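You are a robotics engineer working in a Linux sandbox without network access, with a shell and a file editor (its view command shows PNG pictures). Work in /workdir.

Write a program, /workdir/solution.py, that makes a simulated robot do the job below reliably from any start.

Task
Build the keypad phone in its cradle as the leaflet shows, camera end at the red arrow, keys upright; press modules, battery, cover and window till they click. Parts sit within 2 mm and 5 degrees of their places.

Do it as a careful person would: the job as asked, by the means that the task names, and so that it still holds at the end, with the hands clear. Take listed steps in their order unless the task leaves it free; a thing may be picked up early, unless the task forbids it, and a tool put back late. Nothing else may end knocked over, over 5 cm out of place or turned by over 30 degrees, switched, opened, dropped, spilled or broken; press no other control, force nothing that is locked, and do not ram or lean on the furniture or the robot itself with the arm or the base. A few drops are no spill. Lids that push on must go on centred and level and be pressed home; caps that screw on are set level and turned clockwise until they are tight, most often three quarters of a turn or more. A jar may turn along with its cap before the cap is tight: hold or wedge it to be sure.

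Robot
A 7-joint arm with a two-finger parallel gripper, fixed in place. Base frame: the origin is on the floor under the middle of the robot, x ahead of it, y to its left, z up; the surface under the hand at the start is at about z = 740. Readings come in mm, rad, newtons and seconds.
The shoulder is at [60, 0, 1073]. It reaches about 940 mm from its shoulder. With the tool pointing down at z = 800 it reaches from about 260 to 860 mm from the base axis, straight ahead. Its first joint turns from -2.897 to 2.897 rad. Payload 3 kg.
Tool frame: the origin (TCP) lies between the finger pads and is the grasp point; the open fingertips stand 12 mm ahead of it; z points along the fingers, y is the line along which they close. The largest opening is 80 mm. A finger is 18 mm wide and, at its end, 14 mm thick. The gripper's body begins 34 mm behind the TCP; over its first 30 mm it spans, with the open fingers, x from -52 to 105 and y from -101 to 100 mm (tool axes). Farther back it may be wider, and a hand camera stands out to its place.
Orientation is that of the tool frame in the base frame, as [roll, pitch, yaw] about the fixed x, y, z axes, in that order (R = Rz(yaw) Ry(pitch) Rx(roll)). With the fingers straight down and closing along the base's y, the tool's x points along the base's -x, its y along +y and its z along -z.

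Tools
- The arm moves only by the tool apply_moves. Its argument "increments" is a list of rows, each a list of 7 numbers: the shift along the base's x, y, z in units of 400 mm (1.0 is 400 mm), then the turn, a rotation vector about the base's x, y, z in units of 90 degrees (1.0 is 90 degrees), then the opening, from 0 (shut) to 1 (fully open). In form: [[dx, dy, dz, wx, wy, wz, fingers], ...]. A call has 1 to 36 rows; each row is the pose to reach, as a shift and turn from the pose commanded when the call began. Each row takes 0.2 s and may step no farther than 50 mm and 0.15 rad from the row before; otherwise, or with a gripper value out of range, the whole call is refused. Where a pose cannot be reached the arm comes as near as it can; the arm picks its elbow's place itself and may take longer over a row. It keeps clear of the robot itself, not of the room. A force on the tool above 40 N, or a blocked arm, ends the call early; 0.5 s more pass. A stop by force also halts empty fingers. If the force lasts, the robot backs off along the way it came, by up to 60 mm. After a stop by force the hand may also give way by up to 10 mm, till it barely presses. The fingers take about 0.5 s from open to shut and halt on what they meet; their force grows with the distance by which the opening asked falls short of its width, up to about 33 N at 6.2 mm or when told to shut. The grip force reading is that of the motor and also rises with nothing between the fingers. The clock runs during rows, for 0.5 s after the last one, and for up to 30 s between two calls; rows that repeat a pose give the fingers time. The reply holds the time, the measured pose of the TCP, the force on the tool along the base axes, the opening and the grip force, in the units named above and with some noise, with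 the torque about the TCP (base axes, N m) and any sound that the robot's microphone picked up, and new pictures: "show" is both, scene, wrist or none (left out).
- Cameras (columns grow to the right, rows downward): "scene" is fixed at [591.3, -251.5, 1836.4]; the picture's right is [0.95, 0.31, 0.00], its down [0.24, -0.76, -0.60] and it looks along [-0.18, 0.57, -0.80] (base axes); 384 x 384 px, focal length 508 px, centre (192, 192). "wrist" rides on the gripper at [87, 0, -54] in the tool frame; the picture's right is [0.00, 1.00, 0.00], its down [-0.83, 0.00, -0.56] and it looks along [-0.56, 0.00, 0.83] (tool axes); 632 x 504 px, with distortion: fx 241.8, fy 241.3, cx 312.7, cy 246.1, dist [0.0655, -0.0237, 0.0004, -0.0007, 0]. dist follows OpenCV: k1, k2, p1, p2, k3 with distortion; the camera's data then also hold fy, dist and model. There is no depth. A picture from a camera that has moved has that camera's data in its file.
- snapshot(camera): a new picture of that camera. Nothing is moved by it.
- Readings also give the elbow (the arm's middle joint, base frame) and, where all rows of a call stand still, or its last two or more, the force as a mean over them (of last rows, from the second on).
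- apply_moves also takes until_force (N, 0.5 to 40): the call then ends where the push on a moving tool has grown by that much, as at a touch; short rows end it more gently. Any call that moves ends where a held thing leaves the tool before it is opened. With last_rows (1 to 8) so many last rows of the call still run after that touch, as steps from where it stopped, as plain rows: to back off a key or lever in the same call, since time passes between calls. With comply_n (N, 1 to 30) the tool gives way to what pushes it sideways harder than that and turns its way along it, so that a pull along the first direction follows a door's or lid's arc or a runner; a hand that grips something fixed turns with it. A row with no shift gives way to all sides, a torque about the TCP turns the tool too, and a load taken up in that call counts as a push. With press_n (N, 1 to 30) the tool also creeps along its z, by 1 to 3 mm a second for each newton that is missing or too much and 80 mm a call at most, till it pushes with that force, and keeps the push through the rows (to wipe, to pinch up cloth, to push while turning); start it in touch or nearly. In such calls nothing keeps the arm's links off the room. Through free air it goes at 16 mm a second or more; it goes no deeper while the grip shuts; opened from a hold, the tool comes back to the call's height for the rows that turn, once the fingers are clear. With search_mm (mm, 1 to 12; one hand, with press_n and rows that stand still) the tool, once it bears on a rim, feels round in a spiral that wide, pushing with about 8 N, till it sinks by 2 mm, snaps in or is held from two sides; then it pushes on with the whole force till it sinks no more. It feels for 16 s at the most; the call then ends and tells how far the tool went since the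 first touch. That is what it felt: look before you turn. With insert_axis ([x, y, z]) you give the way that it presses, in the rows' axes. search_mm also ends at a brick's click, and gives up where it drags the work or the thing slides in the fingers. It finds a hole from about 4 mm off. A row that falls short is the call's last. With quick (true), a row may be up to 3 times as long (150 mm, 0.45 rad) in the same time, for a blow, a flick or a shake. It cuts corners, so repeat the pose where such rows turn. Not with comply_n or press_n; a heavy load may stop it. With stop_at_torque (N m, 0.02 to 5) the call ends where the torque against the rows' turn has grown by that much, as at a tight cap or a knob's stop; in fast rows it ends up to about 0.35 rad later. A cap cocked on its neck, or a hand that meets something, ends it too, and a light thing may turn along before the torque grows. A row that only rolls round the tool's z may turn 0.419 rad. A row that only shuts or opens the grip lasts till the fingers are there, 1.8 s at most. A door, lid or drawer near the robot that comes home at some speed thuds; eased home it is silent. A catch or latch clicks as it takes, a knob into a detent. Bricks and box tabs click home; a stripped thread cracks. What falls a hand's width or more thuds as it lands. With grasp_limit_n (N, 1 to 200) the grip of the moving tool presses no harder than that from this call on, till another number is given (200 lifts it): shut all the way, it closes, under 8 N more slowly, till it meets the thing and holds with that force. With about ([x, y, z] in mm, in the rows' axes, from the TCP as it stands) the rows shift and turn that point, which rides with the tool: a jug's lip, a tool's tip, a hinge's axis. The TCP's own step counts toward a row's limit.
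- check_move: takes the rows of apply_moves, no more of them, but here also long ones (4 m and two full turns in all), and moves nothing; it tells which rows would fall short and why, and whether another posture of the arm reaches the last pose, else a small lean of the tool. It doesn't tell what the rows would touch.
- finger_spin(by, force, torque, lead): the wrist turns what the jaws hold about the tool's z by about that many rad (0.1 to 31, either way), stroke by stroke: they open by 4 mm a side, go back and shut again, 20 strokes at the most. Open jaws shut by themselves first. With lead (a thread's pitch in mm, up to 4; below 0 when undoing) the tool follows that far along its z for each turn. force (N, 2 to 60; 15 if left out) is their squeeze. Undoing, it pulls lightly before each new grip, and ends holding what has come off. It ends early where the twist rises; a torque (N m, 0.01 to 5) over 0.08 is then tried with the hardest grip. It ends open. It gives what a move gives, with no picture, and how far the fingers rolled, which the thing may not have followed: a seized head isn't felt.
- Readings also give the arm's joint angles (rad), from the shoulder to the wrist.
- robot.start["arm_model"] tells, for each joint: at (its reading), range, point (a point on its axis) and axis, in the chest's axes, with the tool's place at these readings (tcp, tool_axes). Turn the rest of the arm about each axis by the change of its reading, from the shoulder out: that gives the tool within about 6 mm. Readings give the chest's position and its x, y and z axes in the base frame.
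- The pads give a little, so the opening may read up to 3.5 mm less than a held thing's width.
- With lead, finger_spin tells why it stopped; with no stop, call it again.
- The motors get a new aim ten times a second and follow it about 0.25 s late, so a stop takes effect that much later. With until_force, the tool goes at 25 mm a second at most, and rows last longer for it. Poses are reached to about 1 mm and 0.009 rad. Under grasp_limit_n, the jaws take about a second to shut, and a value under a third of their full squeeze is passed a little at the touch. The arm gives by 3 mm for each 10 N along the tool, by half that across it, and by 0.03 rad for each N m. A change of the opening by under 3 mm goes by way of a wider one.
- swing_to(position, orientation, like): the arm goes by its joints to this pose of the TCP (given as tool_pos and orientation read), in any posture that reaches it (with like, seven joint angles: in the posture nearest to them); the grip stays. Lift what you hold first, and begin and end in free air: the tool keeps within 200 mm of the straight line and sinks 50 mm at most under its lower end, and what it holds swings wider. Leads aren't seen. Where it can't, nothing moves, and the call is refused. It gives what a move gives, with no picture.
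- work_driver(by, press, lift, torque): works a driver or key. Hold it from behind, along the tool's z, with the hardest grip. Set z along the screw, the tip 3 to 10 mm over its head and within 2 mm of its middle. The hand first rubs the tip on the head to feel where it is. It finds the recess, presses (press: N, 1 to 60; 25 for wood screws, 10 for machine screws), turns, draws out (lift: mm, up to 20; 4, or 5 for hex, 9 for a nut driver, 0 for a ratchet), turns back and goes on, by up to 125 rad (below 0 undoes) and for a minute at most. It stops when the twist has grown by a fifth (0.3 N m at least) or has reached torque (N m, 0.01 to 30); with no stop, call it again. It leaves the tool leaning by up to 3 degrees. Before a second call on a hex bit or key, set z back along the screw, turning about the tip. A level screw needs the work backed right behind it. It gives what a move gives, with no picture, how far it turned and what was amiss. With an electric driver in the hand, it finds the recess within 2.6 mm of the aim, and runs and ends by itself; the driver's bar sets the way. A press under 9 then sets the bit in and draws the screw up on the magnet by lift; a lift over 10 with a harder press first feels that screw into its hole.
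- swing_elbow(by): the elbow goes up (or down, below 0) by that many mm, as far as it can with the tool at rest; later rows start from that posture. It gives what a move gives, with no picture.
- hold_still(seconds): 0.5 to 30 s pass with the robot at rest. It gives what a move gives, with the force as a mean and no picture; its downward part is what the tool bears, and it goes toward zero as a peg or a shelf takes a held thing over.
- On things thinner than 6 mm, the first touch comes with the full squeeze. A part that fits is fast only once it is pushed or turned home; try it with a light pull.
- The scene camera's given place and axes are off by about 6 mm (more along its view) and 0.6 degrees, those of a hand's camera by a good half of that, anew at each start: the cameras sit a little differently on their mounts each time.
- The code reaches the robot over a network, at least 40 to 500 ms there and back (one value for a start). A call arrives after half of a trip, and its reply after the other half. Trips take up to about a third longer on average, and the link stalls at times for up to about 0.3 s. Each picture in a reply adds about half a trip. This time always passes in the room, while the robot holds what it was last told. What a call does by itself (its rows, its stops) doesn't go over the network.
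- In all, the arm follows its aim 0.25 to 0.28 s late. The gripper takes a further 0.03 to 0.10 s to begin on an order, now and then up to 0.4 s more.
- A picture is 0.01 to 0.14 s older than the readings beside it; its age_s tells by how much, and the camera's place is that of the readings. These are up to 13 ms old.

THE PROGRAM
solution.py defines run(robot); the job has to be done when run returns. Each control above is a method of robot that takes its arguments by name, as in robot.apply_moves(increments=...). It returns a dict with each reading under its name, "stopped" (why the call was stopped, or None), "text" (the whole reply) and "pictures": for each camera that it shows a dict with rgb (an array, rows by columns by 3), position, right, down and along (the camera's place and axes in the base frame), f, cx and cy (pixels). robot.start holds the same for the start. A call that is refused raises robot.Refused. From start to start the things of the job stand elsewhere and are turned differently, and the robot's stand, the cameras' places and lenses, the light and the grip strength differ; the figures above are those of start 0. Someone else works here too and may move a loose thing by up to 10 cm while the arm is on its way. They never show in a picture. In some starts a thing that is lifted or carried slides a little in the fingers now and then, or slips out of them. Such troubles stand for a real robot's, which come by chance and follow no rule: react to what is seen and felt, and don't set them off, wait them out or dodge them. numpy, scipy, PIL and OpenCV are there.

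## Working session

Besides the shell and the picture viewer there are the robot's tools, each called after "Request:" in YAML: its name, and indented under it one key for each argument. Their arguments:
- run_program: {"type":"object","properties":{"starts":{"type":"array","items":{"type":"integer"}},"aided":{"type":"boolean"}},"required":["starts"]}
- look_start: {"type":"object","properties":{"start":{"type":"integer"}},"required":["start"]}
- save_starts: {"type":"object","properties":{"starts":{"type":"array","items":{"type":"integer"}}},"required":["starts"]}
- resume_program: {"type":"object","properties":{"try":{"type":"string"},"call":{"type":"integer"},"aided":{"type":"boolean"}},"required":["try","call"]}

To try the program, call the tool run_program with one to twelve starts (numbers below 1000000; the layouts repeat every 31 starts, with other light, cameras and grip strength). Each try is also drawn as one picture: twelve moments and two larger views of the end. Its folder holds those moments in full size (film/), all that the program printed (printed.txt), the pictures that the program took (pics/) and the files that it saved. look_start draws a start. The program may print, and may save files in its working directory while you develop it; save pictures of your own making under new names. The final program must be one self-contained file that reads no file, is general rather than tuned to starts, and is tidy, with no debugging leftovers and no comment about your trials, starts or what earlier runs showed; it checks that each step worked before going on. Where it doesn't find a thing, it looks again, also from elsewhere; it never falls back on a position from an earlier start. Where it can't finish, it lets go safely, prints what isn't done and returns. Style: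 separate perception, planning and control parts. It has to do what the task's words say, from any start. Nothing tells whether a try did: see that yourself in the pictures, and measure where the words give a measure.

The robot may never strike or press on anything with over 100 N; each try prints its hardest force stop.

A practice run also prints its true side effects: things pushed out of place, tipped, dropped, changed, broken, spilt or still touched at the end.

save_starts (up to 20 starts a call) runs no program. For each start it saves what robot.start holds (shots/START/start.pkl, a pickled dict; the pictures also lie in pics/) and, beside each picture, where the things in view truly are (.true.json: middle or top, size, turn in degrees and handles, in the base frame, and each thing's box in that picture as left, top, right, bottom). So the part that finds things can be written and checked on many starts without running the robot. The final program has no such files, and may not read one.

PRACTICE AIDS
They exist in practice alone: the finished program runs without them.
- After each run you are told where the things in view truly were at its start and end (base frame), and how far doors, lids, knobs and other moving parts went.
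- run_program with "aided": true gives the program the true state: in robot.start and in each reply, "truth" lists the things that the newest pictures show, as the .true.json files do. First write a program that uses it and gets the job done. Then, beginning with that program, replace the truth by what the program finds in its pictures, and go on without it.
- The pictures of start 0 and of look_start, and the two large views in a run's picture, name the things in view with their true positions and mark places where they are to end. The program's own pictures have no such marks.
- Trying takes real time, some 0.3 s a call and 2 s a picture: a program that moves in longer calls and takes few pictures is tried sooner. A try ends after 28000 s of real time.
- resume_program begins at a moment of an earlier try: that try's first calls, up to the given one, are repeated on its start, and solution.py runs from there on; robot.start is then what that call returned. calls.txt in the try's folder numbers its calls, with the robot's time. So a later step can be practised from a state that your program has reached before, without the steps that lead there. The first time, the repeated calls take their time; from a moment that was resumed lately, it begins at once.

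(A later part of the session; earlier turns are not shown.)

```bash
cd /workdir; cat src/c_perception.py src/d_search.py
```

```text
# ======================================================================================
# Perception
# ======================================================================================

# Where the hand camera is said to sit in the tool frame; its true seat is calibrated at each start.
CAMERA_SEAT = frame((86.6, 0, -53.65), [[0, -0.82688, -0.56238], [1, 0, 0], [0, -0.56238, 0.82688]])
TIP = 12.0                  # the fingertips stand this far ahead of the TCP
FINGER_WIDTH, FINGER_THICKNESS = 18.0, 14.0


def finger_boxes(tool, gap, margin=0.0):
    """The two fingertips and the shanks behind them."""
    boxes = []
    for side in (0, np.pi):
        pose = tool @ level((0, 0, 0), side)
        half, inner = FINGER_WIDTH / 2 + margin, gap / 2
        boxes.append(Box(pose, (-half, inner - margin, -7), (half, inner + FINGER_THICKNESS + margin, TIP + margin)))
        boxes.append(Box(pose, (-half - 2, inner + 5, -22), (half + 2, inner + 25, -5)))
        boxes.append(Box(pose, (-half - 3, inner + 12, -40), (half + 3, inner + 29, -22)))
    return boxes


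class Mount:
    """How the hand camera sits off its given place, and the colour of the light."""

    def __init__(self):
        self.error = np.eye(4)
        self.tint = np.ones(3)


class View:
    """A picture of the hand camera with all that is needed to project into it."""

    def __init__(self, picture, gap, mount):
        self.rgb, self.gap, self.mount = picture["rgb"], gap, mount
        self.fine = self.rgb.astype(np.uint16) * 256
        self.white = float(np.percentile(self.rgb[:320:4, ::4, 1], 75))
        axes = np.column_stack([picture[k] for k in ("right", "down", "along")])
        self.given = frame(picture["position"], Rotation.from_matrix(axes).as_matrix())
        self.tool = self.given @ inverse(CAMERA_SEAT)
        self.focal = np.array([picture["f"], picture.get("fy", picture["f"])])
        self.centre = np.array([picture["cx"], picture["cy"]])
        self.distortion = picture.get("dist", np.zeros(5))
        self.blockers = finger_boxes(self.tool, gap, 0.7) + [Box(self.tool, (-55, -105, -64), (45, 105, -35))]

    @property
    def camera(self):
        return self.given @ self.mount.error

    def project(self, points):
        p = carry(inverse(self.camera), points)
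        depth = np.maximum(p[..., 2], 1e-3)
        x, y = np.clip(p[..., 0] / depth, -1.6, 1.6), np.clip(p[..., 1] / depth, -1.3, 1.3)
        k1, k2, p1, p2, k3 = self.distortion
        r2 = x * x + y * y
        k = 1 + r2 * (k1 + r2 * (k2 + r2 * k3))
        bent = np.stack([x * k + 2 * p1 * x * y + p2 * (r2 + 2 * x * x),
                         y * k + p1 * (r2 + 2 * y * y) + 2 * p2 * x * y], -1)
        return bent * self.focal + self.centre

    def sees(self, points, blockers=()):
        pixels = self.project(points)
        rows, columns = self.rgb.shape[:2]
        seen = ((pixels > 3) & (pixels < (columns - 4, rows - 45))).all(-1)
        eye = self.camera[:3, 3]
        for box in [*self.blockers, *blockers]:
            seen &= ~hidden_by(box, eye, points)
        return seen

    def sample(self, pixels, blur=0.0):
        """White-balanced colours at these pixels (an array of rows by columns by 2)."""
        pixels = pixels.astype(np.float32)
        image = cv2.GaussianBlur(self.fine, (0, 0), min(blur, 6)) if blur > 0.4 else self.fine
        colours = cv2.remap(image, pixels[..., 0], pixels[..., 1], cv2.INTER_CUBIC, borderMode=cv2.BORDER_REPLICATE)
        return colours / (256 * self.mount.tint).astype(np.float32)


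# A thing whose pose is being fitted.  prior and spread: where it is expected, and how surely
# (shifts and turns in its own axes).
class Body:
    def __init__(self, shape, pose, spread, prior=None):
        self.shape, self.pose = shape, pose
        self.prior = pose if prior is None else prior
        self.spread = np.array(spread, float)
        self.match = 0.0


FLAT = (10, 10, 0.002, 2e-5, 2e-5, 0.3)
LYING = (10, 10, 6, 0.02, 0.02, 0.3)
LOOSE = (10, 10, 6, 0.15, 0.15, 0.3)
Edges = namedtuple("Edges", "index points across target weight expected response")


def find_edges(view, body, reach, blockers=()):
    """Looks up to `reach` pixels to either side of each of the body's visible edge points."""
    shape, pose = body.shape, body.pose
    eye = carry(inverse(pose), view.camera[:3, 3])
    wall_seen = np.sum((eye - shape.points) * shape.normals, 1) * shape.steps > 0
    foot = shape.points - np.abs(shape.steps)[:, None] * UP - 0.2 * (shape.steps < 0)[:, None] * shape.normals
    tangent = np.cross(UP, shape.normals)
    top_px = view.project(carry(pose, shape.points))
    along = view.project(carry(pose, shape.points + 0.1 * tangent)) - top_px
    along /= np.maximum(np.linalg.norm(along, axis=1), 1e-9)[:, None]
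    across = np.c_[along[:, 1], -along[:, 0]]
    outward = view.project(carry(pose, shape.points + 0.1 * shape.normals)) - top_px
    across *= np.sign(np.sum(across * outward, 1))[:, None]
    wall_px = np.abs(np.sum((view.project(carry(pose, foot)) - top_px) * across, 1))

    # A coloured wall ends at its foot; a grey one gives two edges, of use only where they coincide.
    by_hue = (np.abs(shape.contrasts.sum(1)) < 0.1) & shape.contrasts.any(1)
    points = np.where((wall_seen & by_hue)[:, None], foot, shape.points)
    slim = wall_seen & ~by_hue & (wall_px < 0.8)
    points = np.where(slim[:, None], (foot + shape.points) / 2, points)
    usable = ~wall_seen | by_hue | slim
    just_outside = points + 0.3 * (shape.steps > 0)[:, None] * shape.normals
    usable &= view.sees(carry(pose, just_outside), [*blockers, *(Box(pose, *block) for block in shape.blocks)])
    index = np.flatnonzero(usable)
    points, across, along = points[index], across[index], along[index]
    if not len(index):
        return Edges(index, points, across, np.zeros(0), np.zeros(0), 0, None)

    pixels = view.project(carry(pose, points))
    steps = np.arange(-reach - 1, reach + 1.01, 0.25)
    line = pixels[:, None] + steps[None, :, None] * across[:, None]
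    profile = view.sample(np.concatenate([line - along[:, None], line, line + along[:, None]]))
    profile = profile.reshape(3, len(index), -1, 3).mean(0)
    fall = (profile[:, :-6] - profile[:, 6:]) / (profile.mean((1, 2))[:, None, None] + 40)
    contrasts = shape.contrasts[index]
    response = np.where(contrasts.any(1)[:, None], np.einsum("nsc,nc->ns", fall, contrasts),
                        np.linalg.norm(fall, axis=2))
    middle, places = response[:, 1:-1], steps[4:-4]
    peaks = (middle >= response[:, :-2]) & (middle > response[:, 2:]) & (middle > 0.035)
    rating = np.where(peaks, middle * np.exp(-0.5 * (places / (0.6 * reach)) ** 2), 0)
    best, rows = rating.argmax(1), np.arange(len(index))
    before, peak, after = (response[rows, best + k] for k in range(3))
    place = places[best] + 0.125 * (before - after) / np.minimum(before - 2 * peak + after, -1e-9)
    weight = np.where(peaks[rows, best], np.minimum(peak / 0.2, 1) ** 2, 0)
    target = np.sum(pixels * across, 1) + np.where(weight > 0, place, 0)
    return Edges(index, points, across, target, weight, len(index), middle)


def edge_errors(view, body, edges):
    """Distances in pixels from the model's edges to those found, and how they change with each point's place."""
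    world = carry(body.pose, edges.points)
    moved = view.project(world[None] + 0.01 * np.vstack([np.zeros(3), np.eye(3)])[:, None])
    values = np.sum(moved * edges.across, 2)
    return values[0] - edges.target, (values[1:] - values[0]).T / 0.01, world


def vote(body, views, shift, turn, blockers=()):
    """Moves the body by up to `shift` (x, y, z) and `turn` to where most of its edges find a strong response."""
    lever = np.hypot(*body.shape.size[:2]) / 2
    limits = np.array([*shift, turn * lever])
    axes = [np.linspace(-limit, limit, 2 * int(min(np.ceil(limit / 0.5), 8)) + 1) for limit in limits]
    trials = np.stack(np.meshgrid(*axes), -1).reshape(-1, 4).astype(np.float32)
    score = np.zeros(len(trials))
    for view in views:
        reach = np.ceil(np.linalg.norm(limits) * view.focal[0] / np.linalg.norm(view.camera[:3, 3] - body.pose[:3, 3]))
        edges = find_edges(view, body, reach + 1, blockers)
        if edges.expected:
            _, slope, world = edge_errors(view, body, edges)
            swing = np.cross(world - body.pose[:3, 3], slope) @ body.pose[:3, 2] / lever
            middle = edges.response.shape[1] // 2
            strength = np.sqrt(np.clip(edges.response, 0, 0.5))
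            for rates, profile in zip(np.c_[slope @ body.pose[:3, :3], swing], strength):
                score += profile[np.clip(4 * trials @ rates + middle + 0.5, 0, 2 * middle).astype(int)]
    best = trials[np.argmax(score - 1e-3 * np.linalg.norm(trials, axis=1))]
    body.pose = body.pose @ level(best[:3], best[3] / lever)
    return body


def fit(bodies, views, reaches=(5, 3, 2, 1.5), blockers=(), calibrate=False):
    """Moves the bodies (and, to calibrate, the camera on its mount) till their edges lie on those in the views."""
    mount, size = views[0].mount, 6 * len(bodies) + 6
    mount_spread = np.array([6, 6, 10, 0.012, 0.012, 0.012]) if calibrate else np.full(6, 1e-9)
    for reach in reaches:
        found = [(i, view, find_edges(view, body, reach, blockers)) for i, body in enumerate(bodies) for view in views]
        found = [item for item in found if item[2].expected]
        for _ in range(3):
            normal, gradient = np.zeros((size, size)), np.zeros(size)
            for i, view, edges in found:
                body, camera = bodies[i], view.camera
                error, slope, world = edge_errors(view, body, edges)
                jacobian = np.hstack([
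                    slope @ body.pose[:3, :3], np.cross(world - body.pose[:3, 3], slope) @ body.pose[:3, :3],
                    -slope @ camera[:3, :3], -np.cross(world - camera[:3, 3], slope) @ camera[:3, :3]])
                weight = edges.weight / (1 + (error / (0.25 * reach)) ** 2) / 0.7 ** 2
                slots = np.r_[6 * i:6 * i + 6, size - 6:size]
                normal[np.ix_(slots, slots)] += jacobian.T @ (weight[:, None] * jacobian)
                gradient[slots] += jacobian.T @ (weight * error)
            spread = np.concatenate([body.spread for body in bodies] + [mount_spread])
            drift = np.concatenate([offset(body.pose, body.prior) for body in bodies]
                                   + [offset(mount.error, np.eye(4)) * calibrate])
            step = -np.linalg.solve(normal + np.diag(spread ** -2.0), gradient + drift / spread ** 2)
            for i, body in enumerate(bodies):
                body.pose = body.pose @ frame(step[6 * i:6 * i + 3], step[6 * i + 3:6 * i + 6])
            if calibrate:
                mount.error = mount.error @ frame(step[-6:-3], step[-3:])
    for i, body in enumerate(bodies):
        mine = [(view, edges) for k, view, edges in found if k == i]
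        hits = sum(np.sum((np.abs(edge_errors(view, body, edges)[0]) < 0.7) & (edges.weight > 0))
                   for view, edges in mine)
        body.match = hits / max(sum(edges.expected for _, edges in mine), 0.15 * len(body.shape.points))
    return bodies


def grid_points(pose, half_width, half_length, scale):
    """A raster of points in the pose's xy plane, `scale` to the mm; columns run along x and rows along y."""
    x, y = (np.arange(-int(half * scale), int(half * scale) + 1) / scale for half in (half_width, half_length))
    return pose[:3, 3] + x[None, :, None] * pose[:3, 0] + y[:, None, None] * pose[:3, 1]


def tones(colours, dark):
    """Brightness and two hues, on a log scale so that the strength of the light only shifts the first."""
    r, g, b = np.moveaxis(np.log(np.maximum(colours, 0) + dark), -1, 0)
    return np.array([(r + g + b) / 3, 0.9 * (r - b), 1.2 * (g - (r + b) / 2)], np.float32)


def top_view(view, points, scale):
    """The tones that a view shows on a raster of points, and which of the points it sees."""
    distance = np.linalg.norm(points[len(points) // 2, points.shape[1] // 2] - view.camera[:3, 3])
    colours = view.sample(view.project(points), blur=0.6 * view.focal[0] / distance / scale)
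    seen = view.sees(points[::3, ::3]).repeat(3, 0).repeat(3, 1)[:len(points), :points.shape[1]]
    return tones(colours, 0.07 * view.white), seen


@lru_cache(maxsize=100)
def painting(shape, scale):
    """The shape's colours from above, and how much brightness and hue count at each point."""
    half = shape.size[:2] / 2 + max(3.5, 1.5 / scale)
    points = grid_points(np.eye(4), *(half + 1 / scale), 4 * scale)[..., :2]
    layers = np.zeros((*points.shape[:2], 5), np.float32)
    layers[..., :3], layers[..., 3] = shape.surround[0], shape.surround[1] * (np.abs(points) < half).all(-1)
    for face in shape.faces:
        beyond = np.abs(points - (face.x, face.y)) - (face.width / 2, face.length / 2) + face.radius
        inside = np.linalg.norm(np.maximum(beyond, 0), axis=-1) <= face.radius
        layers[inside] = (*face.colour, 1, 1) if face.colour else (0.9, 0.9, 0.9, 0.2, 0)
    for (x, y), letter in shape.legend:
        ink = np.zeros(layers.shape[:2], np.uint8)
        font = cv2.FONT_HERSHEY_SIMPLEX, scale
        width, height = cv2.getTextSize(letter, *font, 1)[0]
        corner = (np.array([x, y]) - points[0, 0]) * 4 * scale - (width / 2, height / 2)
        cv2.putText(ink, letter, corner.round().astype(int).tolist(), *font, 1, round(3 * scale), bottomLeftOrigin=True)
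        layers[ink > 0, :3] = BLACK
    return cv2.GaussianBlur(layers, (0, 0), 3)


def template(shape, yaw, scale):
    """The painting turned by yaw: its tones, and the weights of brightness and hue."""
    layers, turn = painting(shape, scale), level((0, 0, 0), yaw)[:2, :2]
    middle = (np.array(layers.shape[1::-1]) - 1) / 2
    half = (np.abs(turn) @ middle / 4).astype(int)
    layers = cv2.warpAffine(layers, np.c_[turn / 4, half - turn @ middle / 4], tuple((2 * half + 1).tolist()))
    look, light, hue = tones(layers[..., :3], 0.1), layers[..., 3].copy(), layers[..., 4].copy()
    look[0] -= np.average(look[0], weights=light)
    return look, light, hue


def slide(image, kernel):
    sums = cv2.matchTemplate(image, kernel, cv2.TM_CCORR)
    return np.pad(sums, [(n // 2, n // 2) for n in kernel.shape])


def search(view, shape, centre, radius, yaws=None, scale=None, count=3):
    """The best places for a level shape within the radius of the centre, as (score, pose).

    The score is 1 for a perfect likeness and 0 where bare ground explains the picture as well."""
    scale = scale or shape.scale
    if yaws is None:
        steps = 72 if shape.legend else int(np.clip(max(shape.size) * scale, 16, 48)) // 4 * 4
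        yaws = np.arange(steps // shape.symmetry) * 2 * np.pi / steps
    reach = radius + np.hypot(*shape.size[:2]) / 2 + 5 / scale + 5
    points = grid_points(frame(centre + shape.face_z * UP), reach, reach, scale)
    (bright, *hues), seen = top_view(view, points, scale)
    if not seen.any():
        return []
    bright = np.where(seen, bright - np.median(bright[seen]), np.float32(0))
    vivid = sum(hue * hue for hue in hues)
    best, turned = np.zeros(seen.shape, np.float32), np.zeros(seen.shape)
    for yaw in yaws:
        look, light, inside = template(shape, yaw, scale)
        ring = np.clip(light - inside, 0, 0.2)
        ground = [slide(hue, ring) / ring.sum() for hue in hues]
        energy = (slide(bright * bright, light) - slide(bright, light) ** 2 / light.sum() + np.sum(light * look[0] ** 2)
                  + slide(vivid, inside + ring) - ring.sum() * sum(g * g for g in ground) + np.sum(inside * look[1:] ** 2))
        shared = slide(bright, light * look[0]) + sum(slide(hue, inside * own) for hue, own in zip(hues, look[1:]))
        explained = sum(g * (slide(hue, inside) + np.sum(inside * own) - g * inside.sum())
                        for g, hue, own in zip(ground, hues, look[1:]))
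        score = 1 - (energy - 2 * shared) / (energy - 2 * np.maximum(explained, 0))
        turned[score > best] = yaw
        best = np.maximum(best, score)
    best[~seen | (np.linalg.norm(points[..., :2] - centre[:2], axis=-1) > radius)] = 0
    cells = np.argwhere((best > 0.5 * best.max()) & (best == cv2.dilate(best, np.ones((7, 7)))))
    cells = sorted(map(tuple, cells), key=lambda cell: -best[cell])[:count]
    return [(float(best[cell]), level(points[cell] - shape.face_z * UP, turned[cell])) for cell in cells]


def right_way_round(views, shape, pose):
    """How well the views agree with what tells the shape's two ends apart, from -1 to 1."""
    look, _, weight = template(shape, 0.0, shape.scale)
    model = (look - look[:, ::-1, ::-1]) * weight * weight[::-1, ::-1]
    half = (np.array(weight.shape[::-1]) // 2 + 0.5) / shape.scale
    points = grid_points(pose @ frame(shape.face_z * UP), *half, shape.scale)
    shared, size = 0.0, 1e-9
    for view in views:
        picture, seen = top_view(view, points, shape.scale)
        both = seen & seen[::-1, ::-1]
        shared += np.sum((picture - picture[:, ::-1, ::-1]) * model * both)
        size += np.sum(model ** 2 * both)
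    return float(np.clip(shared / size, -1, 1))


def candidates(view, shape, centre, radius, spread, count=5):
    """Places where the view may show the shape, each fitted to the edges there and rated from 0 to 1."""
    bodies = []
    for _, pose in search(view, shape, centre, radius, count=count):
        yaws = yaw_of(pose) + np.linspace(-1, 1, 5) * min(0.2, 3 / shape.scale / max(shape.size))
        for score, pose in search(view, shape, pose[:3, 3], 2 / shape.scale, yaws, 1.6 * shape.scale, count=1):
            body, = fit([Body(shape, pose, spread)], [view], (3, 2, 1.5))
            body.rating = np.sqrt(score * body.match)
            bodies.append(body)
    return sorted(bodies, key=lambda body: -body.rating)
```

```bash
cd /workdir; cat src/e_scene.py src/g_arm.py
```

```text
def light_tint(view):
    """The colour of the light, from the palest bright things in the picture."""
    pixels = view.rgb[:320:2, ::2].reshape(-1, 3).astype(float)
    pixels = pixels[(pixels[:, 1] > 0.75 * view.white) & (pixels.max(1) < 250)]
    warmth = pixels[:, 0] / (pixels[:, 2] + 1)
    pale = pixels[warmth <= np.percentile(warmth, 30)]
    return np.median(pale / pale.mean(1)[:, None], 0)


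def find_cradle(view, table):
    """The cradle's pose, with y towards its red arrow, or None."""
    for body in candidates(view, CRADLE, np.r_[view.camera[:2, 3], table], 330, LYING, count=4):
        arrow = right_way_round([view], CRADLE, body.pose)
        if body.rating > 0.6 and abs(arrow) > 0.45:
            return body.pose @ level((0, 0, 0), np.pi * (arrow < 0))
    return None


def covers(shape, pose, points, margin=0.0):
    return (np.abs(carry(inverse(pose), points)[..., :2]) < shape.size[:2] / 2 + margin).all(-1)


def overlap(shape, pose, other, other_pose):
    """Whether the middle of either of two things lies within the outline of the other."""
    return covers(shape, pose, other_pose[:3, 3], 2) or covers(other, other_pose, pose[:3, 3], 2)


def turned_like(shape, pose, model):
    """Of the poses in which a symmetric shape looks the same, that which is turned most like the model."""
    step = 2 * np.pi / shape.symmetry
    return pose @ level((0, 0, 0), step * np.round(wrap(yaw_of(model) - yaw_of(pose)) / step))


def corners_of(shape, pose):
    return box_corners(shape.box(pose))[::2]


def measure(shape, pose, views, blockers=(), shift=(4, 4, 0), spread=LOOSE):
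    """The body near this pose that best explains the edges in the views."""
    body = vote(Body(shape, pose, spread), views, shift, min(0.2, 6 / max(shape.size)), blockers)
    return fit([body], views, (2, 1.5, 1.5), blockers)[0]


def locate(shape, pose, views, relief, blockers):
    """A loose part near this pose: flat on what is under it, unless the views clearly show it otherwise."""
    flat = measure(shape, flattened(pose, relief.under(shape, pose)), views, blockers, spread=FLAT)
    loose = measure(shape, pose, views, blockers, (4, 4, 2 * (len(views) > 1)))
    return flat if flat.match > loose.match - 0.07 else loose


def recognise(shape, pose, view, relief, blockers):
    """The part in a close view, at or around the pose at which it was last known, or None."""
    body = locate(shape, pose, [view], relief, blockers)
    if body.match < 0.8:
        others = [locate(shape, turned_like(shape, other.pose, pose), [view], relief, blockers)
                  for other in candidates(view, shape, pose[:3, 3], 110, LOOSE, count=3) if other.rating > 0.55]
        body = max([body, *others], key=lambda body: body.match + 0.1 * (body in others))
    return body if body.match > 0.5 else None


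def find_mats(points, pale, cell):
    """The two places in a raster where a parts board best covers what is pale (1) and has wood (-1) around it."""
    mats, (u, v) = [], np.moveaxis(grid_points(np.eye(4), 200, 200, 1 / cell)[..., :2], -1, 0)
    for _ in range(2):
        scores = []
        for yaw in deg(np.arange(-90, 90, 3)):
            c, s = np.cos(yaw), np.sin(yaw)
            beyond = np.maximum(np.abs(c * u + s * v) - MAT.size[0] / 2, np.abs(c * v - s * u) - MAT.size[1] / 2)
            score = slide(pale, np.float32(np.select([beyond < 0, beyond < 12], [1, -1])))
            scores.append((score.max(), yaw, np.unravel_index(score.argmax(), score.shape)))
        _, yaw, best = max(scores)
        mats.append(level(points[best], bearing(points[0, 1] - points[0, 0]) + yaw))
        pale = np.where(covers(MAT, mats[-1], points), np.float32(-1), pale)
    return mats


class Scene:
    """What is known of the table: the poses of the cradle and the parts, and what else stands there."""

    FIELD = (560, 400)      # half the width and depth of the area around the cradle that is mapped
    CELL = 5.0              # of the rasters of the ground
    STAND = 14.0            # the height of the little stands on which parts are laid out

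    def __init__(self, cradle):
        self.poses = {CRADLE: cradle}
        self.mats, self.stands = [], []
        self.wood = self.depth = self.clutter = None

    @property
    def table(self):
        return self.poses[CRADLE][2, 3]

    @property
    def facing(self):
        """The direction of the red arrow."""
        return yaw_of(self.poses[CRADLE]) + np.pi / 2

    def spot(self, across, ahead):
        return carry(self.poses[CRADLE], (across, ahead, 0))

    def boxes(self, without=()):
        return [box for shape, pose in self.poses.items() if shape not in without for box in shape.boxes(pose)]

    def taken(self, shape, pose):
        """Whether something else is known to be at the place where the shape seems to be."""
        return self.depth[self.cells(pose[:3, 3], self.CELL)] > 40 or any(
            overlap(shape, pose, other, there) for other, there in self.poses.items() if other is not shape)

    def raster(self):
        """The points of the field, and how far each lies to the right of and behind the cradle."""
        flat = grid_points(np.eye(4), *self.FIELD, 1 / self.CELL)
        return carry(self.poses[CRADLE], flat), flat[..., 0], flat[..., 1]

    def cells(self, points, cell):
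        """Row and column of the points in a raster of the field."""
        flat = carry(inverse(self.poses[CRADLE]), points)[..., :2] + self.FIELD
        return tuple(np.clip(flat[..., k] / cell + 0.5, 0, 2 * self.FIELD[k] / cell).astype(int) for k in (1, 0))

    def map_ground(self, views):
        """Notes where the bare wood shows, and where the parts boards lie."""
        points, _, behind = self.raster()
        looks, seen = map(np.array, zip(*(top_view(view, points, 1 / self.CELL) for view in views)))
        hues = np.moveaxis(looks[:, 1:], 1, -1)
        wood_hue = np.median(hues[seen & (hues[..., 0] > 0.3)], 0)
        self.wood = (seen & (np.linalg.norm(hues - wood_hue, axis=-1) < 0.5 * wood_hue[0])).any(0)
        self.mats = find_mats(points, np.float32(np.where(self.wood, -1, seen.any(0) & (behind < 160))), self.CELL)
        self.map_clutter()

    def map_clutter(self):
        """Takes all that is neither bare nor known for something that rises from the table: steeply, except
        for the leaflet, which leans back behind the cradle."""
        points, beside, behind = self.raster()
        free = self.wood | (behind < -150)
        for shape, pose in [*self.poses.items(), *((MAT, mat) for mat in self.mats)]:
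            free |= covers(shape, pose, points, 12)
        labels = cv2.connectedComponents(cv2.morphologyEx(np.uint8(free), cv2.MORPH_CLOSE, np.ones((5, 5))))[1]
        blocked = labels != labels[self.cells(self.spot(0, 0), self.CELL)]
        self.depth = cv2.distanceTransform(np.uint8(blocked), cv2.DIST_L2, 5) * self.CELL
        slope = np.where((np.abs(beside) < 300) & (behind > 0), 1.4, 4.0)
        self.clutter = np.minimum(cv2.dilate(self.depth * slope, np.ones((3, 3))), 300)

    def identify(self, shapes, sights):
        """Looks for the shapes in the sights (view, middle, radius) and notes where they are, the surest first."""
        found, sure = [], set()
        for view, middle, radius in sights:
            for shape in (shape for shape in shapes if shape not in sure):
                low = shape in (SHELL, COVER)
                bodies = candidates(view, shape, np.r_[middle[:2], self.table + (4 if low else self.STAND)],
                                    radius, LOOSE if low else LYING, count=3)
                found += bodies
                sure |= {shape for body in bodies if body.rating > 0.72}
            if len(sure) == len(shapes):
                break
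        noted = []
        for alone, body in product((True, False), sorted(found, key=lambda body: -body.rating)):
            if body.shape not in self.poses and (
                    body.rating > 0.4 and not self.taken(body.shape, body.pose) if alone else body.rating > 0.65):
                body.pose = self.poses[body.shape] = turned_like(body.shape, body.pose, self.poses[CRADLE])
                noted.append(body)
        return noted

    def calibrate(self, parts, far_views, near_views):
        """Fits the camera's seat together with all things, and notes the stands on which the parts lie."""
        bodies = [Body(shape, flattened(pose, self.table), FLAT)
                  for shape, pose in [(CRADLE, self.poses[CRADLE]), *((MAT, mat) for mat in self.mats)]]
        for part in parts:
            standing = part.shape not in (SHELL, COVER) and part.pose[2, 3] > self.table + self.STAND / 4
            bodies.append(Body(part.shape, flattened(part.pose, self.table + self.STAND), (10, 10, 1, 0.002, 0.002, 0.3))
                          if standing else Body(part.shape, part.pose, LOOSE))
        fit(bodies, far_views, (5, 3, 2), calibrate=True)
        covering = [body.shape.box(body.pose) for body in bodies if body.shape in (SHELL, COVER)]
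        for view in near_views:
            view.blockers += covering
        fit(bodies, far_views + near_views, (5, 3, 2, 1.5), calibrate=True)
        self.mats = [body.pose for body in bodies if body.shape is MAT]
        for body in bodies:
            if body.shape is not MAT:
                self.poses[body.shape] = body.pose
            if abs(body.pose[2, 3] - self.table - self.STAND) < 2.5:
                half = 0.4 * body.shape.size[:2]
                self.stands.append(Box(flattened(body.pose, self.table), (*-half, 0), (*half, self.STAND)))
        self.map_clutter()


class Relief:
    """The height of the known things at each place on the table."""

    def __init__(self, scene, without=()):
        self.scene = scene
        self.heights = np.full(2 * np.array(scene.FIELD[::-1]) + 1, scene.table, np.float32)
        boxes = [MAT.box(mat) for mat in scene.mats] + scene.stands + scene.boxes(without)
        for corners in sorted(map(box_corners, boxes), key=lambda corners: corners[:, 2].max()):
            hull = cv2.convexHull(np.column_stack(scene.cells(corners, 1)[::-1]).astype(np.int32))
            cv2.fillConvexPoly(self.heights, hull, float(corners[:, 2].max()))

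    def at(self, points):
        return self.heights[self.scene.cells(points, 1)]

    def under(self, shape, pose):
        """The height of what would bear the shape."""
        return float(self.at(grid_points(pose, *(shape.size[:2] / 2 - 2), 0.5)).max())

    def clearance(self, points):
        """By how much the points pass over the known things, and over the clutter."""
        clutter = self.scene.table + self.scene.clutter[self.scene.cells(points, self.scene.CELL)]
        return (points[..., 2] - self.at(points)).min(), (points[..., 2] - clutter).min()


# ======================================================================================
# Control
# ======================================================================================

class Arm:
    """The robot, moved by absolute poses of its tool."""

    GIVE = 0.3              # mm by which the arm gives along the tool for each newton

    def __init__(self, robot):
        self.robot, self.mount = robot, Mount()
        self.chance = np.random.default_rng(0)
        self.bias = np.zeros(3)
        self.opening = min(robot.start["finger_gap"], 80.0)
        self.snaps = self.pops = 0
        self.read(robot.start)
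        self.aim = self.tool

    def read(self, reply):
        """Takes in a reply.  The tool's pose is kept in the frame in which the hand camera's place is given."""
        self.reply, self.gap, self.view = reply, reply["finger_gap"], None
        self.joints = np.array(reply["joint angles"])
        self.force = np.array(reply.get("mean force") or reply["contact_force"], float)
        text = reply.get("text") or ""
        heard = " ".join(line for line in text.splitlines() if line.startswith("heard"))
        self.snaps += heard.count("snap") + heard.count("click")
        self.pops += heard.count("pop")
        self.halted = bool(reply.get("stopped")) or "out of reach" in text
        picture = (reply.get("pictures") or {}).get("wrist")
        if picture is None:
            self.tool = frame(reply["tool_pos"] + self.bias, Rotation.from_euler("xyz", reply["orientation"]).as_matrix())
        else:
            self.view = View(picture, self.gap, self.mount)
            self.tool, self.bias = self.view.tool, self.view.tool[:3, 3] - reply["tool_pos"]

    def rows_to(self, poses):
        return [[*((pose[:3, 3] - self.aim[:3, 3]) / 400).tolist(),
                 *(turn_of(pose[:3, :3] @ self.aim[:3, :3].T) / (np.pi / 2)).tolist(),
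                 float(np.clip(self.opening / 80, 0, 1))] for pose in poses]

    def send(self, poses, **options):
        """One call.  Rows count from the pose last commanded, which is not reported and so is followed here."""
        self.read(self.robot.apply_moves(increments=self.rows_to(poses), **options))
        loaded = np.linalg.norm(self.force) > 2.5
        if self.halted:
            self.aim = self.tool
        elif "press_n" in options:
            self.aim = raised(self.tool, -self.GIVE * self.force[2])
        elif loaded:
            self.aim = poses[-1]
        else:
            lag = offset(self.tool, poses[-1])
            lag *= 0.35 if np.linalg.norm(lag[:3]) < 2 else 1
            self.aim = poses[-1] @ frame(lag[:3], lag[3:])
        return not self.halted

    def move(self, *waypoints, step=40.0, turn=0.13, opening=None, rest=0, look=False, **options):
        """Goes through the waypoints in straight lines; tells whether nothing halted it."""
        if opening is not None:
            self.opening = opening
        poses = interpolate([self.aim, *waypoints], step, turn) or [self.aim]
        poses += poses[-1:] * max(rest, look)
        while poses:
            batch, poses = poses[:36], poses[36:]
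            if not self.send(batch, **({"show": "wrist"} if look and not poses else {}), **options):
                return False
        return True

    def glide(self, *waypoints, step=4.0, **options):
        """Like move, but with the compliant controller, whose short steps land more exactly."""
        return self.move(*waypoints, step=step, comply_n=30, **options)

    def look(self, *waypoints, **options):
        self.move(*waypoints, look=True, **options)
        if self.view is None:
            self.move(look=True)
        return self.view

    def settle(self, target, tolerance=0.2, lever=20.0, tries=10):
        """Brings the tool to rest on the target.  Tiny steps are not followed, so each try swings out and back."""
        self.glide(target, rest=1)
        for count in range(tries):
            error = offset(self.tool, target)
            if np.hypot(*error[:2]) + lever * max(abs(error[5]) - 0.004, 0) < tolerance * (1 + count / tries):
                return True
            aim = self.aim @ frame(-error[:3] / (1.5 + count), -error[3:] / (1.5 + count))
            swing = self.chance.choice((-1, 1), 3) * self.chance.uniform(1.3, 2.5, 3)
            swing[:2] *= np.abs(self.tool[:2, 3] - target[:2, 3]) > tolerance / 2
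            self.send([shifted(aim, (*swing[:2], 0)), aim], comply_n=30)
        return False

    def reach_down(self, target):
        """Lowers the open fingers round a part; tells whether they got there without meeting anything."""
        if not self.move(raised(target, 2), step=2.5, until_force=4):
            return False
        self.glide(target, rest=2)
        for _ in range(4):
            error = offset(self.tool, target)
            if abs(error[2]) < 0.25 and abs(error[1]) < 0.6 or self.force[2] > 2:
                break
            self.send([raised(self.aim, 2), self.aim @ frame(-error[:3] / 2)], comply_n=30)
        return abs(offset(self.tool, target)[2]) < 1

    def bear_down(self, force, lowest):
        """Goes down in short steps until the tool pushes with the force, is as low as that, or something clicks."""
        snaps = self.snaps
        for _ in range(30):
            missing = force - self.force[2]
            if missing <= 0 or self.snaps > snaps or self.tool[2, 3] <= lowest:
                break
            stride = max(0.8, 0.25 * missing * (self.force[2] > 2))
            if not self.glide(raised(self.aim, -stride), rest=2):
                break
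        return self.snaps > snaps

    def wiggle(self, radius):
        """Rubs round in a widening spiral at the same height, and comes back."""
        centre = self.aim
        self.glide(*(shifted(centre, radius * min(0.5 + k / 16, 1) * heading(k * np.pi / 4)) for k in range(16)),
                   centre, rest=2)

    def shut(self, force):
        self.move(opening=0, grasp_limit_n=force, rest=6, look=True)

    def let_go(self):
        """Takes the push off what is held, opens a little and rises clear of it."""
        if self.force[2] > 2:
            self.glide(raised(self.aim, self.GIVE * self.force[2] - 0.4), rest=2)
        self.move(opening=self.gap + 3, rest=3)
        released = self.tool
        self.rise()
        return released

    def rise(self, by=12.0):
        self.move(raised(self.aim, by), step=4)
```

```bash
cd /workdir; cat src/f_plan.py; cat dev/debug.py dev/trace.py dev/lib.py
```

```text
# ======================================================================================
# Planning
# ======================================================================================

SHOULDER = np.array([60.0, 0.0, 1073.0])
TWIST_MIDDLE, TWIST_SPAN = deg(45), deg(150)

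# pose: of the tool in the part's frame; width: of the part between the pads; room: left at each side
# on the way down; cost: how much worse it is than the best grip.
Grip = namedtuple("Grip", "pose width room cost")

# grips: with which the part can be fitted; entry: the height over its seat from which it is let down;
# press: where the fingertips press it, and how far apart; force: with which, at most; clicks: when home.
Step = namedtuple("Step", "shape base seat grips entry press force clicks")

ACROSS, ALONG = deg(270), deg(180)      # the tool's yaw on a part when the fingers close across or along it

# Where one side wall can be pinched, with a finger inside: y, its thickness, and how low that finger may go.
RAILS = {SHELL: [(y, 2, 5) for y in (-36, -18, 0, 18, 36)], COVER: [(-42, 6.4, 0), (-25, 6.4, 0), (-8, 6.4, 0), (28.5, 8.7, 0)]}


def fingertips_at(x, y, height, yaw, lean=0.0):
    """The tool pose that has the lowest edge of the fingertips at this height."""
    return downward((x, y, height + FINGER_WIDTH / 2 * abs(np.sin(lean))), yaw, lean) @ frame((0, 0, -TIP))


def fitting_grips(width, height, yaw, places=(0,)):
    return [Grip(fingertips_at(0, y, height, yaw + flip), width, room, rank / 3 + (3 - room) / 2)
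            for rank, y in enumerate(places) for flip in (0, np.pi) for room in (3, 1.5)]


def moving_grips(shape):
    """All kinds of grips, good enough to take the part somewhere else."""
    width, length = shape.size[:2]
    spread = np.linspace(-0.38, 0.38, 7)
    sites = [(0, y, ACROSS, width, -2, abs(y) / 40) for y in (spread * length if length > 40 else [0])]
    sites += [(x, 0, ALONG, length, -2, abs(x) / 40) for x in (spread * width if width > 40 else [0]) if length < 70]
    sites += [(side * (width - thickness) / 2, y, ACROSS, thickness, lowest, 2.5)
              for y, thickness, lowest in RAILS.get(shape, ()) for side in (-1, 1)]
    grips = []
    for (x, y, yaw, between, lowest, cost), height, lean, flip, room in product(
            sites, (-2, 0.7, 2.5, 5.2, 6.5), deg([0, -10, 10, -20, 20, -30, 30]), (0, np.pi), (3, 1.5)):
        depth = shape.faces[0].z - height - FINGER_WIDTH / 2 * abs(np.sin(lean))
        if height >= lowest and depth > 0.8:
            cost += 3 * abs(lean) + 1.5 * max(3 - depth, 0) + (height < 0) + (3 - room) / 2
            grips.append(Grip(fingertips_at(x, y, height, yaw + flip, lean), between, room, cost))
    return grips


def step(shape, base, y, z, grips, entry=3.5, press=(0, 0), force=12.0, clicks=True):
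    return Step(shape, base, frame((0, y, z)), grips, entry, press, force, clicks)


OFF_CENTRE = (0, -15, 15, -30, 30)
STEPS = [
    step(SHELL, CRADLE, 0, 12, fitting_grips(56, 4.5, ACROSS, OFF_CENTRE), 7.5, (0, 46), 5, clicks=False),
    step(CAMERA, SHELL, 49, 2.2, fitting_grips(12, 3, ACROSS, [-8]), press=(-8, 0)),
    step(PORT, SHELL, -53, 2.2, fitting_grips(28, 3.6, ACROSS), 5, press=(3.5, 0)),
    step(SPEAKER, SHELL, 29, 2.2, fitting_grips(15, 3.6, ALONG)),
    step(MOTOR, SHELL, 11, 2.2, fitting_grips(15, 3, ACROSS)),
    step(BATTERY, SHELL, -21, 2.2, fitting_grips(46, 3.8, ALONG)),
    step(BOARD, SHELL, 0, 7.3, fitting_grips(49.4, 2.6, ACROSS, (-5, -20, -35)), 7, (7, 0), 5, clicks=False),
    step(EARPIECE, BOARD, 53.5, 2.2, fitting_grips(6, 3, ALONG), press=(-4, 0)),
    step(DISPLAY, BOARD, 28.5, 2.2, fitting_grips(42, 3, ACROSS)),
    step(CALL_KEYS, BOARD, -2.3, 2.2, fitting_grips(42, 4, ACROSS), force=4, clicks=False),
    step(NUMBER_KEYS, BOARD, -33.7, 2.2, fitting_grips(42, 4, ACROSS), force=4, clicks=False),
    step(COVER, SHELL, 0, 8.2, fitting_grips(56, 4, ACROSS, OFF_CENTRE), 9, (-5, 46), 25),
    step(WINDOW, COVER, 28.5, 8.4, fitting_grips(44, 0.4, ACROSS), press=(0, 16)),
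]


def spare_reach(tool):
    """How much farther the arm could stretch at this pose of the tool."""
    wrist = carry(tool, (0, 0, -207)) - SHOULDER
    along = wrist @ tool[:3, 2]
    return 712 - np.hypot(along, np.sqrt(wrist @ wrist - along ** 2) - 88)


def outward(tool):
    return bearing(tool[:3, 3] - SHOULDER)


def within_reach(tool):
    """The pose, drawn in towards the shoulder as far as needed."""
    while spare_reach(tool) < 0:
        tool = shifted(tool, -2 * heading(outward(tool)))
    return tool


def tipped_into_reach(tool, pivot):
    """The pose, tipped about the pivot by the few degrees that the arm may need at the end of its reach."""
    for angle in deg(np.arange(0, 4.6, 0.25)):
        tipped = frame(pivot, -angle * heading(outward(tool) + np.pi / 2)) @ frame(-pivot) @ tool
        if spare_reach(tipped) >= 0:
            break
    return tipped


def twist_of(tool):
    """How far the hand is turned from holding its camera towards the robot."""
    return TWIST_MIDDLE + wrap(yaw_of(tool) - outward(tool) - np.pi - TWIST_MIDDLE)


@lru_cache(maxsize=100)
def hand_points(gap):
    """The lowest points of the fingers, the palm and the camera, in the tool frame."""
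    tips = [(x, gap / 2 + y, TIP) for x in np.linspace(-9, 9, 7) for y in np.linspace(0, FINGER_THICKNESS, 8)]
    shanks = [(x, gap / 2 + y, -5) for x in (-11, 0, 11) for y in (20, 25)]
    palm = [(x, y, -34) for x in (-35, 0, 35) for y in (50, 75, 101)]
    rest = [(x, y, -34) for x in (-52, 60, 90, 125) for y in (0, 25, 50)]
    half = np.array(tips + shanks + palm + rest)
    return np.vstack([half, half * (1, -1, 1)])


def fault(tool, gap, relief):
    """How far a pose is from being of use: 0 if the arm reaches it and the hand is clear of everything."""
    things, clutter = relief.clearance(carry(tool, hand_points(gap)))
    twist = abs(twist_of(tool) - TWIST_MIDDLE) - TWIST_SPAN
    return max(-spare_reach(tool), 0) + 100 * max(twist, 0) + 3 * max(0.3 - things, 0) + 0.1 * max(-clutter, 0)


def grip_cost(grip, pose, relief):
    tool = pose @ grip.pose
    return grip.cost + 0.3 * abs(twist_of(tool)) + 10 * fault(tool, grip.width + 2 * grip.room, relief)


def best_fitting_grip(step, pose, goal, relief):
    """(cost, grip) for taking the part from its pose straight to its seat."""
    def cost(grip):
        tool = tipped_into_reach(raised(goal @ grip.pose, 10), goal[:3, 3])
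        return grip_cost(grip, pose, relief) + 0.3 * abs(twist_of(tool)) + 10 * fault(tool, grip.width, relief)
    return min(((cost(grip), grip) for grip in step.grips), key=lambda option: option[0])


def choose_grip(step, pose, goal, relief):
    """A grip for the part, and whether it can be fitted with that or has to be laid down somewhere else first."""
    cost, grip = best_fitting_grip(step, pose, goal, relief)
    if tilt_of(pose) > (0.14 if step.shape in (SHELL, COVER) else 0.02):
        cost = np.inf
    if cost > 6:
        other = min(moving_grips(step.shape), key=lambda grip: grip_cost(grip, pose, relief))
        if grip_cost(other, pose, relief) + 3 < cost:
            return other, False
    return grip, True


def choose_spot(step, held, gap, start, goal, scene, relief):
    """A free, flat place near by at which the held part can be laid down and then gripped for fitting."""
    half = step.shape.size[:2] / 2
    hull = cv2.convexHull(np.float32(np.vstack([corners_of(MAT, mat)[:, :2] for mat in scene.mats])))
    places = grid_points(frame(scene.spot(0, 0)), 420, 420, 1 / 8).reshape(-1, 3)
    places = places[[cv2.pointPolygonTest(hull, place[:2].tolist(), True) > min(half) + 5 for place in places]]
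    ways = np.linalg.norm(places - start[:3, 3], axis=1) + np.linalg.norm(places - goal[:3, 3], axis=1)
    room = np.array([24, 24 if step.grips[0].width != step.shape.size[0] and half[1] < 30 else 6])
    options = []
    for turn in deg([0, 180, 90, -90]):
        lying = level((0, 0, 0), yaw_of(goal) + turn)
        bearing_points, free_points = (grid_points(lying, *size, 1 / 5).reshape(-1, 3) for size in (half + 4, half + room))
        heights = relief.at(places[:, None] + bearing_points).min(1)
        usable = (relief.at(places[:, None] + free_points).max(1) < heights + 0.5) & (heights < scene.table + 8)
        for index in sorted(np.flatnonzero(usable), key=ways.__getitem__)[::3][:60]:
            pose = shifted(lying, (*places[index, :2], heights[index]))
            cost = (ways[index] / 100 + 10 * fault(raised(pose @ inverse(held), 4), gap + 6, relief)
                    + min(best_fitting_grip(step, pose, goal, relief)[0], 10))
            options.append((cost, pose))
    return min(options, key=lambda option: option[0])[1] if options else None


def overlook(point, distance, facing):
    """A tool pose that has the point in the middle of the camera's free field, as steeply as the reach allows."""
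    sighted = carry(CAMERA_SEAT, np.array([0, -0.3, 0.955]) * distance)
    for lean in deg(np.arange(18, -1, -3)):
        turn = downward((0, 0, 0), facing + np.pi, lean)
        tool = shifted(turn, point - carry(turn, sighted))
        if spare_reach(tool) > 0:
            break
    return within_reach(tool)


def close_view(point, facing, relief):
    """A tool pose with the camera close above the point, turned aside or drawn back where it has to be."""
    options = [downward(point + height * UP, facing + np.pi + turn) @ frame((-62, 0, 0))
               for height in (42, 80) for turn in deg([0, 60, -60, 90, -90])]
    tool = min(options, key=lambda tool: fault(tool, 80, relief))
    return clear_of_things(within_reach(raised(tool, max(-spare_reach(tool), 0))), relief)


def clear_of_things(tool, relief):
    return raised(tool, max(10 - min(relief.clearance(carry(tool, hand_points(80)))), 0))


def sweep(start, goal):
    """Poses along the straight line between two, turning the way round that the wrist allows."""
    spin = twist_of(goal) - twist_of(start) + wrap(outward(goal) - outward(start))
    tip = turn_of(level((0, 0, 0), -spin) @ goal @ inverse(start))
    shift = goal[:3, 3] - start[:3, 3]
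    count = int(max(np.linalg.norm(shift) / 8, abs(spin) / 0.04, np.linalg.norm(tip) / 0.04)) + 1
    return [frame(start[:3, 3] + k * shift, (level((0, 0, 0), k * spin) @ frame(turn=k * tip) @ start)[:3, :3])
            for k in np.linspace(0, 1, count + 1)]


def route(start, goal, points, margin, relief):
    """The poses across from over the start to over the goal, so high that the points that ride with the tool
    pass everything by the margin.  Where that is lower, the hand turns at a place nearer to the robot."""
    height = max(start[2, 3], goal[2, 3])
    start, goal = raised(start, height - start[2, 3]), raised(goal, height - goal[2, 3])
    options = []
    for retreat in (0, 70, 140):
        middle = (start[:3, 3] + goal[:3, 3]) / 2 - retreat * heading(relief.scene.facing)
        stops = [start, frame(middle, start[:3, :3]), frame(middle, goal[:3, :3]), goal] if retreat else [start, goal]
        poses = [pose for here, there in zip(stops, stops[1:]) for pose in sweep(here, there)]
        things, clutter = relief.clearance(np.array([carry(pose, points) for pose in poses]))
        lift = max(margin - things, -clutter, 0)
        strain = max(-min(map(spare_reach, poses)) - 3, 0) + 100 * any(
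            abs(twist_of(pose) - TWIST_MIDDLE) > TWIST_SPAN + 0.1 for pose in poses)
        options.append((lift + retreat / 8 + 5 * strain, [raised(pose, lift) for pose in poses]))
        if options[0][0] < 10:
            break
    return min(options, key=lambda option: option[0])[1]


import pickle, time
np.set_printoptions(precision=2,suppress=True,linewidth=160)
NAMES={'back shell':SHELL,'main board':BOARD,'number keypad':NUMBER_KEYS,'call keypad':CALL_KEYS,'charging port':PORT,'flat battery':BATTERY,'vibration motor':MOTOR,'loudspeaker':SPEAKER,'square camera':CAMERA,'display':DISPLAY,'earpiece':EARPIECE,'front cover':COVER,'screen window':WINDOW}
def true_pose(t): return level([*t['centre'][:2],t['foot_top_z'][0]+(0 if t['tilt']==0 else 3)],deg(t['yaw']))
def six(v): return '[%.2f %.2f %.2f | %.1f %.1f %.1f]'%tuple(np.array(v)*[1,1,1,1e3,1e3,1e3])
class Spy:
    def __init__(s,robot): s.r=robot; s.start=robot.start; s.n=0; s.T={}; s.all={}; s.note(robot.start); s.Refused=robot.Refused; s.pics=0; s.say=print
    def note(s,r):
        for t in r.get('truth') or []: s.T[t['name']]=t; s.all[t['name'],tuple(t['centre'])]=t
    def __getattr__(s,name):
        f=getattr(s.r,name)
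        def call(**k):
            r=f(**k); s.n+=1; s.note(r); s.pics+=len(r.get('pictures') or {})
            if name!='check_move':
                extra=[l for l in r['text'].split('\n') if not any(l.startswith(p) for p in ('time_s','tool_pos','orientation','contact_force','moment','finger_gap','gripper_force','joint','elbow','chest','mean force'))]
                extra=[l for l in extra if l.strip() and 'picture' not in l.lower()[:12] and '.png' not in l and not l.startswith('stops so far')]
                if extra: s.say('   #%d'%s.n,' / '.join(extra)[:200])
            return r
        return call
LOG=open('log.txt','w')
def say(*a): print(*a,file=LOG,flush=True)
def tr(sh):
    t=SPY.T.get([k for k,s in NAMES.items() if s is sh][0]); return 'T%s y%s t%s z%s'%(t['centre'][:2],t['yaw'],t['tilt'],t['foot_top_z']) if t else ''
def ps(p): return '(%.1f %.1f %.1f y%.1f t%.1f)'%(*p[:3,3],np.degrees(yaw_of(p)),np.degrees(tilt_of(p)))
def spy(owner,name,text):
    f=getattr(owner,name) if owner else globals()[name]
    def g(*a,**k):
        r=f(*a,**k)
        try: t=text(r,*a,**k)
        except Exception as e: t='trace error %r'%e
        if t: say('%d/%d %s %s'%(SPY.n,SPY.pics,name,t))
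        return r
    setattr(owner,name,g) if owner else globals().__setitem__(name,g)
def keep(s,tag):
    pickle.dump(dict(error=s.arm.mount.error,tint=s.arm.mount.tint,poses={k.name:v for k,v in s.scene.poses.items()},mats=s.scene.mats,stands=[tuple(b) for b in s.scene.stands],wood=s.scene.wood,T=SPY.T),open('state%d.pkl'%SPY.n,'wb')); return tag
def gs(g): return 'at(%.0f %.0f %.1f) yaw%.0f lean%.0f room%.1f'%(*g.pose[:2,3],g.pose[2,3]-TIP,np.degrees(yaw_of(g.pose)),np.degrees(tilt_of(g.pose)),g.room)
spy(Assembler,'survey',lambda r,s:keep(s,'%s table %.2f %s'%(six(offset(s.arm.mount.error,np.eye(4))),s.scene.table,ps(s.scene.poses[CRADLE]))))
spy(Scene,'identify',lambda r,s,*a:' '.join('%s %.2f %s'%(b.shape.name[-6:],b.rating,ps(b.pose) if len(r)==1 else '') for b in r) or 'none')
spy(None,'recognise',lambda r,sh,p,*a:'%s %s -> %s %s'%(sh.name,ps(p),'%s m%.2f'%(ps(r.pose),r.match) if r else None,tr(sh)))
spy(None,'choose_grip',lambda r,*a:'%s %s'%(gs(r[0]),r[1]))
spy(None,'choose_spot',lambda r,*a:ps(r) if r is not None else 'None')
spy(Arm,'reach_down',lambda r,s,t:'%s %s f%.1f'%(r,six(offset(s.tool,t)),s.force[2]) if not r or s.force[2]>1.5 else '')
spy(Assembler,'grasp',lambda r,s,sh,g,v:'%s %s gap%.1f'%(r,ps(s.scene.poses[sh]),s.arm.gap)+(' m%.2f %s'%(s.hold.match,six(offset(g.pose@s.hold.pose,np.eye(4)))) if r else ''))
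spy(Assembler,'bring',lambda r,s,*a,**k:'' if r else 'FAILED hold=%s tool %s'%(bool(s.hold),ps(s.arm.tool)))
spy(Assembler,'slide_in_hand',lambda r,s,v:'%.2f %s'%(r[0],six(offset(r[1],s.hold.pose))))
_fb=Assembler.find_base
def fb(s,shape,views):
    p=s.scene.poses[shape]; b=_fb(s,shape,views); o=offset(b.pose,p)
    if s.hold or np.hypot(*o[:2])>.3 or b.match<.6: say('   base %s m%.2f moved %.2f %.2f %.1f'%(shape.name[-5:],b.match,o[0],o[1],o[5]*1e3))
    return b
Assembler.find_base=fb
spy(Arm,'settle',lambda r,s,t,*a:'' if r else 'FAILED %s'%six(offset(s.tool,t)))
spy(Arm,'bear_down',lambda r,s,f,low:'%s f%.1f/%.0f z%+.2f side %.1f %.1f'%('SNAP' if r else '',s.force[2],f,s.tool[2,3]-low,*s.force[:2]))
spy(Arm,'wiggle',lambda r,s,*a:'f%.1f'%s.force[2])
spy(Assembler,'inspect',lambda r,s,st:'%s m%.2f lift%.2f %s'%(six(offset(r[0].pose,s.seat(st))),r[0].match,lift_of(st.shape,r[0].pose,s.seat(st)),tr(st.shape)))
_is=is_seated
def is_seated(b,seat):
    r=_is(b,seat)
    if not r: say('   not seated',b.shape.name,six(offset(b.pose,seat)),'m%.2f lift%.2f'%(b.match,lift_of(b.shape,b.pose,seat)))
    return r
spy(Assembler,'do',lambda r,s,st:keep(s,'%s %s t=%.0f cpu=%.0f\n'%(st.shape.name,r,s.arm.reply['time_s'],time.process_time())))
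_run=run
def run(r):
    global SPY
    SPY=Spy(r); SPY.say=say
    try: _run(SPY)
    except Exception:
        import traceback; say(traceback.format_exc()); print(traceback.format_exc()[-300:])
import glob,sys,pickle
sys.path.insert(0,'/workdir/dev')
for f in sorted(glob.glob('/workdir/src/[a-z]_*.py')): exec(compile(open(f).read(),f,'exec'))
import vis
from vis import save,grid,load
np.set_printoptions(precision=2,suppress=True,linewidth=160)
NAMES={'back shell':SHELL,'main board':BOARD,'number keypad':NUMBER_KEYS,'call keypad':CALL_KEYS,'charging port':PORT,'flat battery':BATTERY,'vibration motor':MOTOR,'loudspeaker':SPEAKER,'square camera':CAMERA,'display':DISPLAY,'earpiece':EARPIECE,'front cover':COVER,'screen window':WINDOW}
def true_pose(t): return level([*t['centre'][:2],t['foot_top_z'][0]+(0 if t['tilt']==0 else 3)],deg(t['yaw']))
def overlay(view,bodies,zoom=4,pad=12,size=None,reach=1.5,blockers=()):
    px=np.vstack([view.project(box_corners(b.shape.box(b.pose))) for b in bodies])
    lo=np.maximum(px.min(0)-pad,0).astype(int); hi=np.minimum(px.max(0)+pad,(632,504)).astype(int)
    if (hi-lo).min()<4: return np.zeros((10,10,3),np.uint8)
    if size: zoom=size/max(hi-lo)
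    im=cv2.resize(view.rgb[lo[1]:hi[1],lo[0]:hi[0]],None,fx=zoom,fy=zoom,interpolation=cv2.INTER_CUBIC)
    for b in bodies:
        e=find_edges(view,b,reach,blockers)
        if not e.expected: continue
        err,_,w=edge_errors(view,b,e)
        for q,er,wt in zip(view.project(w),err,e.weight):
            c=(255,0,255) if wt==0 else (0,255,255) if abs(er)<0.7 else (255,0,0)
            cv2.circle(im,tuple(((q-lo+0.5)*zoom-0.5).round().astype(int).tolist()),1,c,-1)
    return im
def flat(view,pose,z,w,h,s):
    u=(np.arange(int(w*s))-(int(w*s)-1)/2)/s; v=-(np.arange(int(h*s))-(int(h*s)-1)/2)/s
    P=carry(pose,np.stack(np.broadcast_arrays(u[None,:],v[:,None],z),-1))
    q=view.project(P).astype(np.float32)
    return cv2.remap(view.rgb,q[...,0],q[...,1],cv2.INTER_CUBIC)
import json,os
def state(run,n=None):
    fs=sorted(glob.glob(f'/workdir/runs/{run}/state*.pkl'),key=lambda f:int(f.split('state')[-1][:-4] or 0))
    return pickle.load(open(fs[-1] if n is None else f'/workdir/runs/{run}/state{n}.pkl','rb'))
def pic(run,n,mount=None,gap=80):
    p=json.load(open(f'/workdir/runs/{run}/pics/{n:03d}_wrist.json')); p['rgb']=cv2.imread(f'/workdir/runs/{run}/pics/{n:03d}_wrist.png')[...,::-1].copy()
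    for k in ('position','right','down','along','dist'): p[k]=np.array(p[k])
    return View(p,gap,mount or Mount())
def mount_of(st):
    m=Mount(); m.error,m.tint=st['error'],st['tint']; return m
def six(v): return '[%.2f %.2f %.2f | %.1f %.1f %.1f]'%tuple(np.array(v)*[1,1,1,1e3,1e3,1e3])
BY={s.name:s for s in [CRADLE,*NAMES.values()]}
def scene_of(st):
    S=Scene(st['poses']['cradle']); S.poses={BY[n]:p for n,p in st['poses'].items()}; S.mats=st['mats']; S.stands=[Box(*b) for b in st['stands']]; S.wood=st['wood']; S.map_clutter(); return S
def gs(g): return '(%.0f %.0f %.1f) %.0f l%.0f r%.1f'%(*g.pose[:2,3],g.pose[2,3]-TIP,np.degrees(yaw_of(g.pose)),np.degrees(tilt_of(g.pose)),g.room)
def ps(p): return '(%.1f %.1f %.1f y%.1f t%.1f)'%(*p[:3,3],np.degrees(yaw_of(p)),np.degrees(tilt_of(p)))
```

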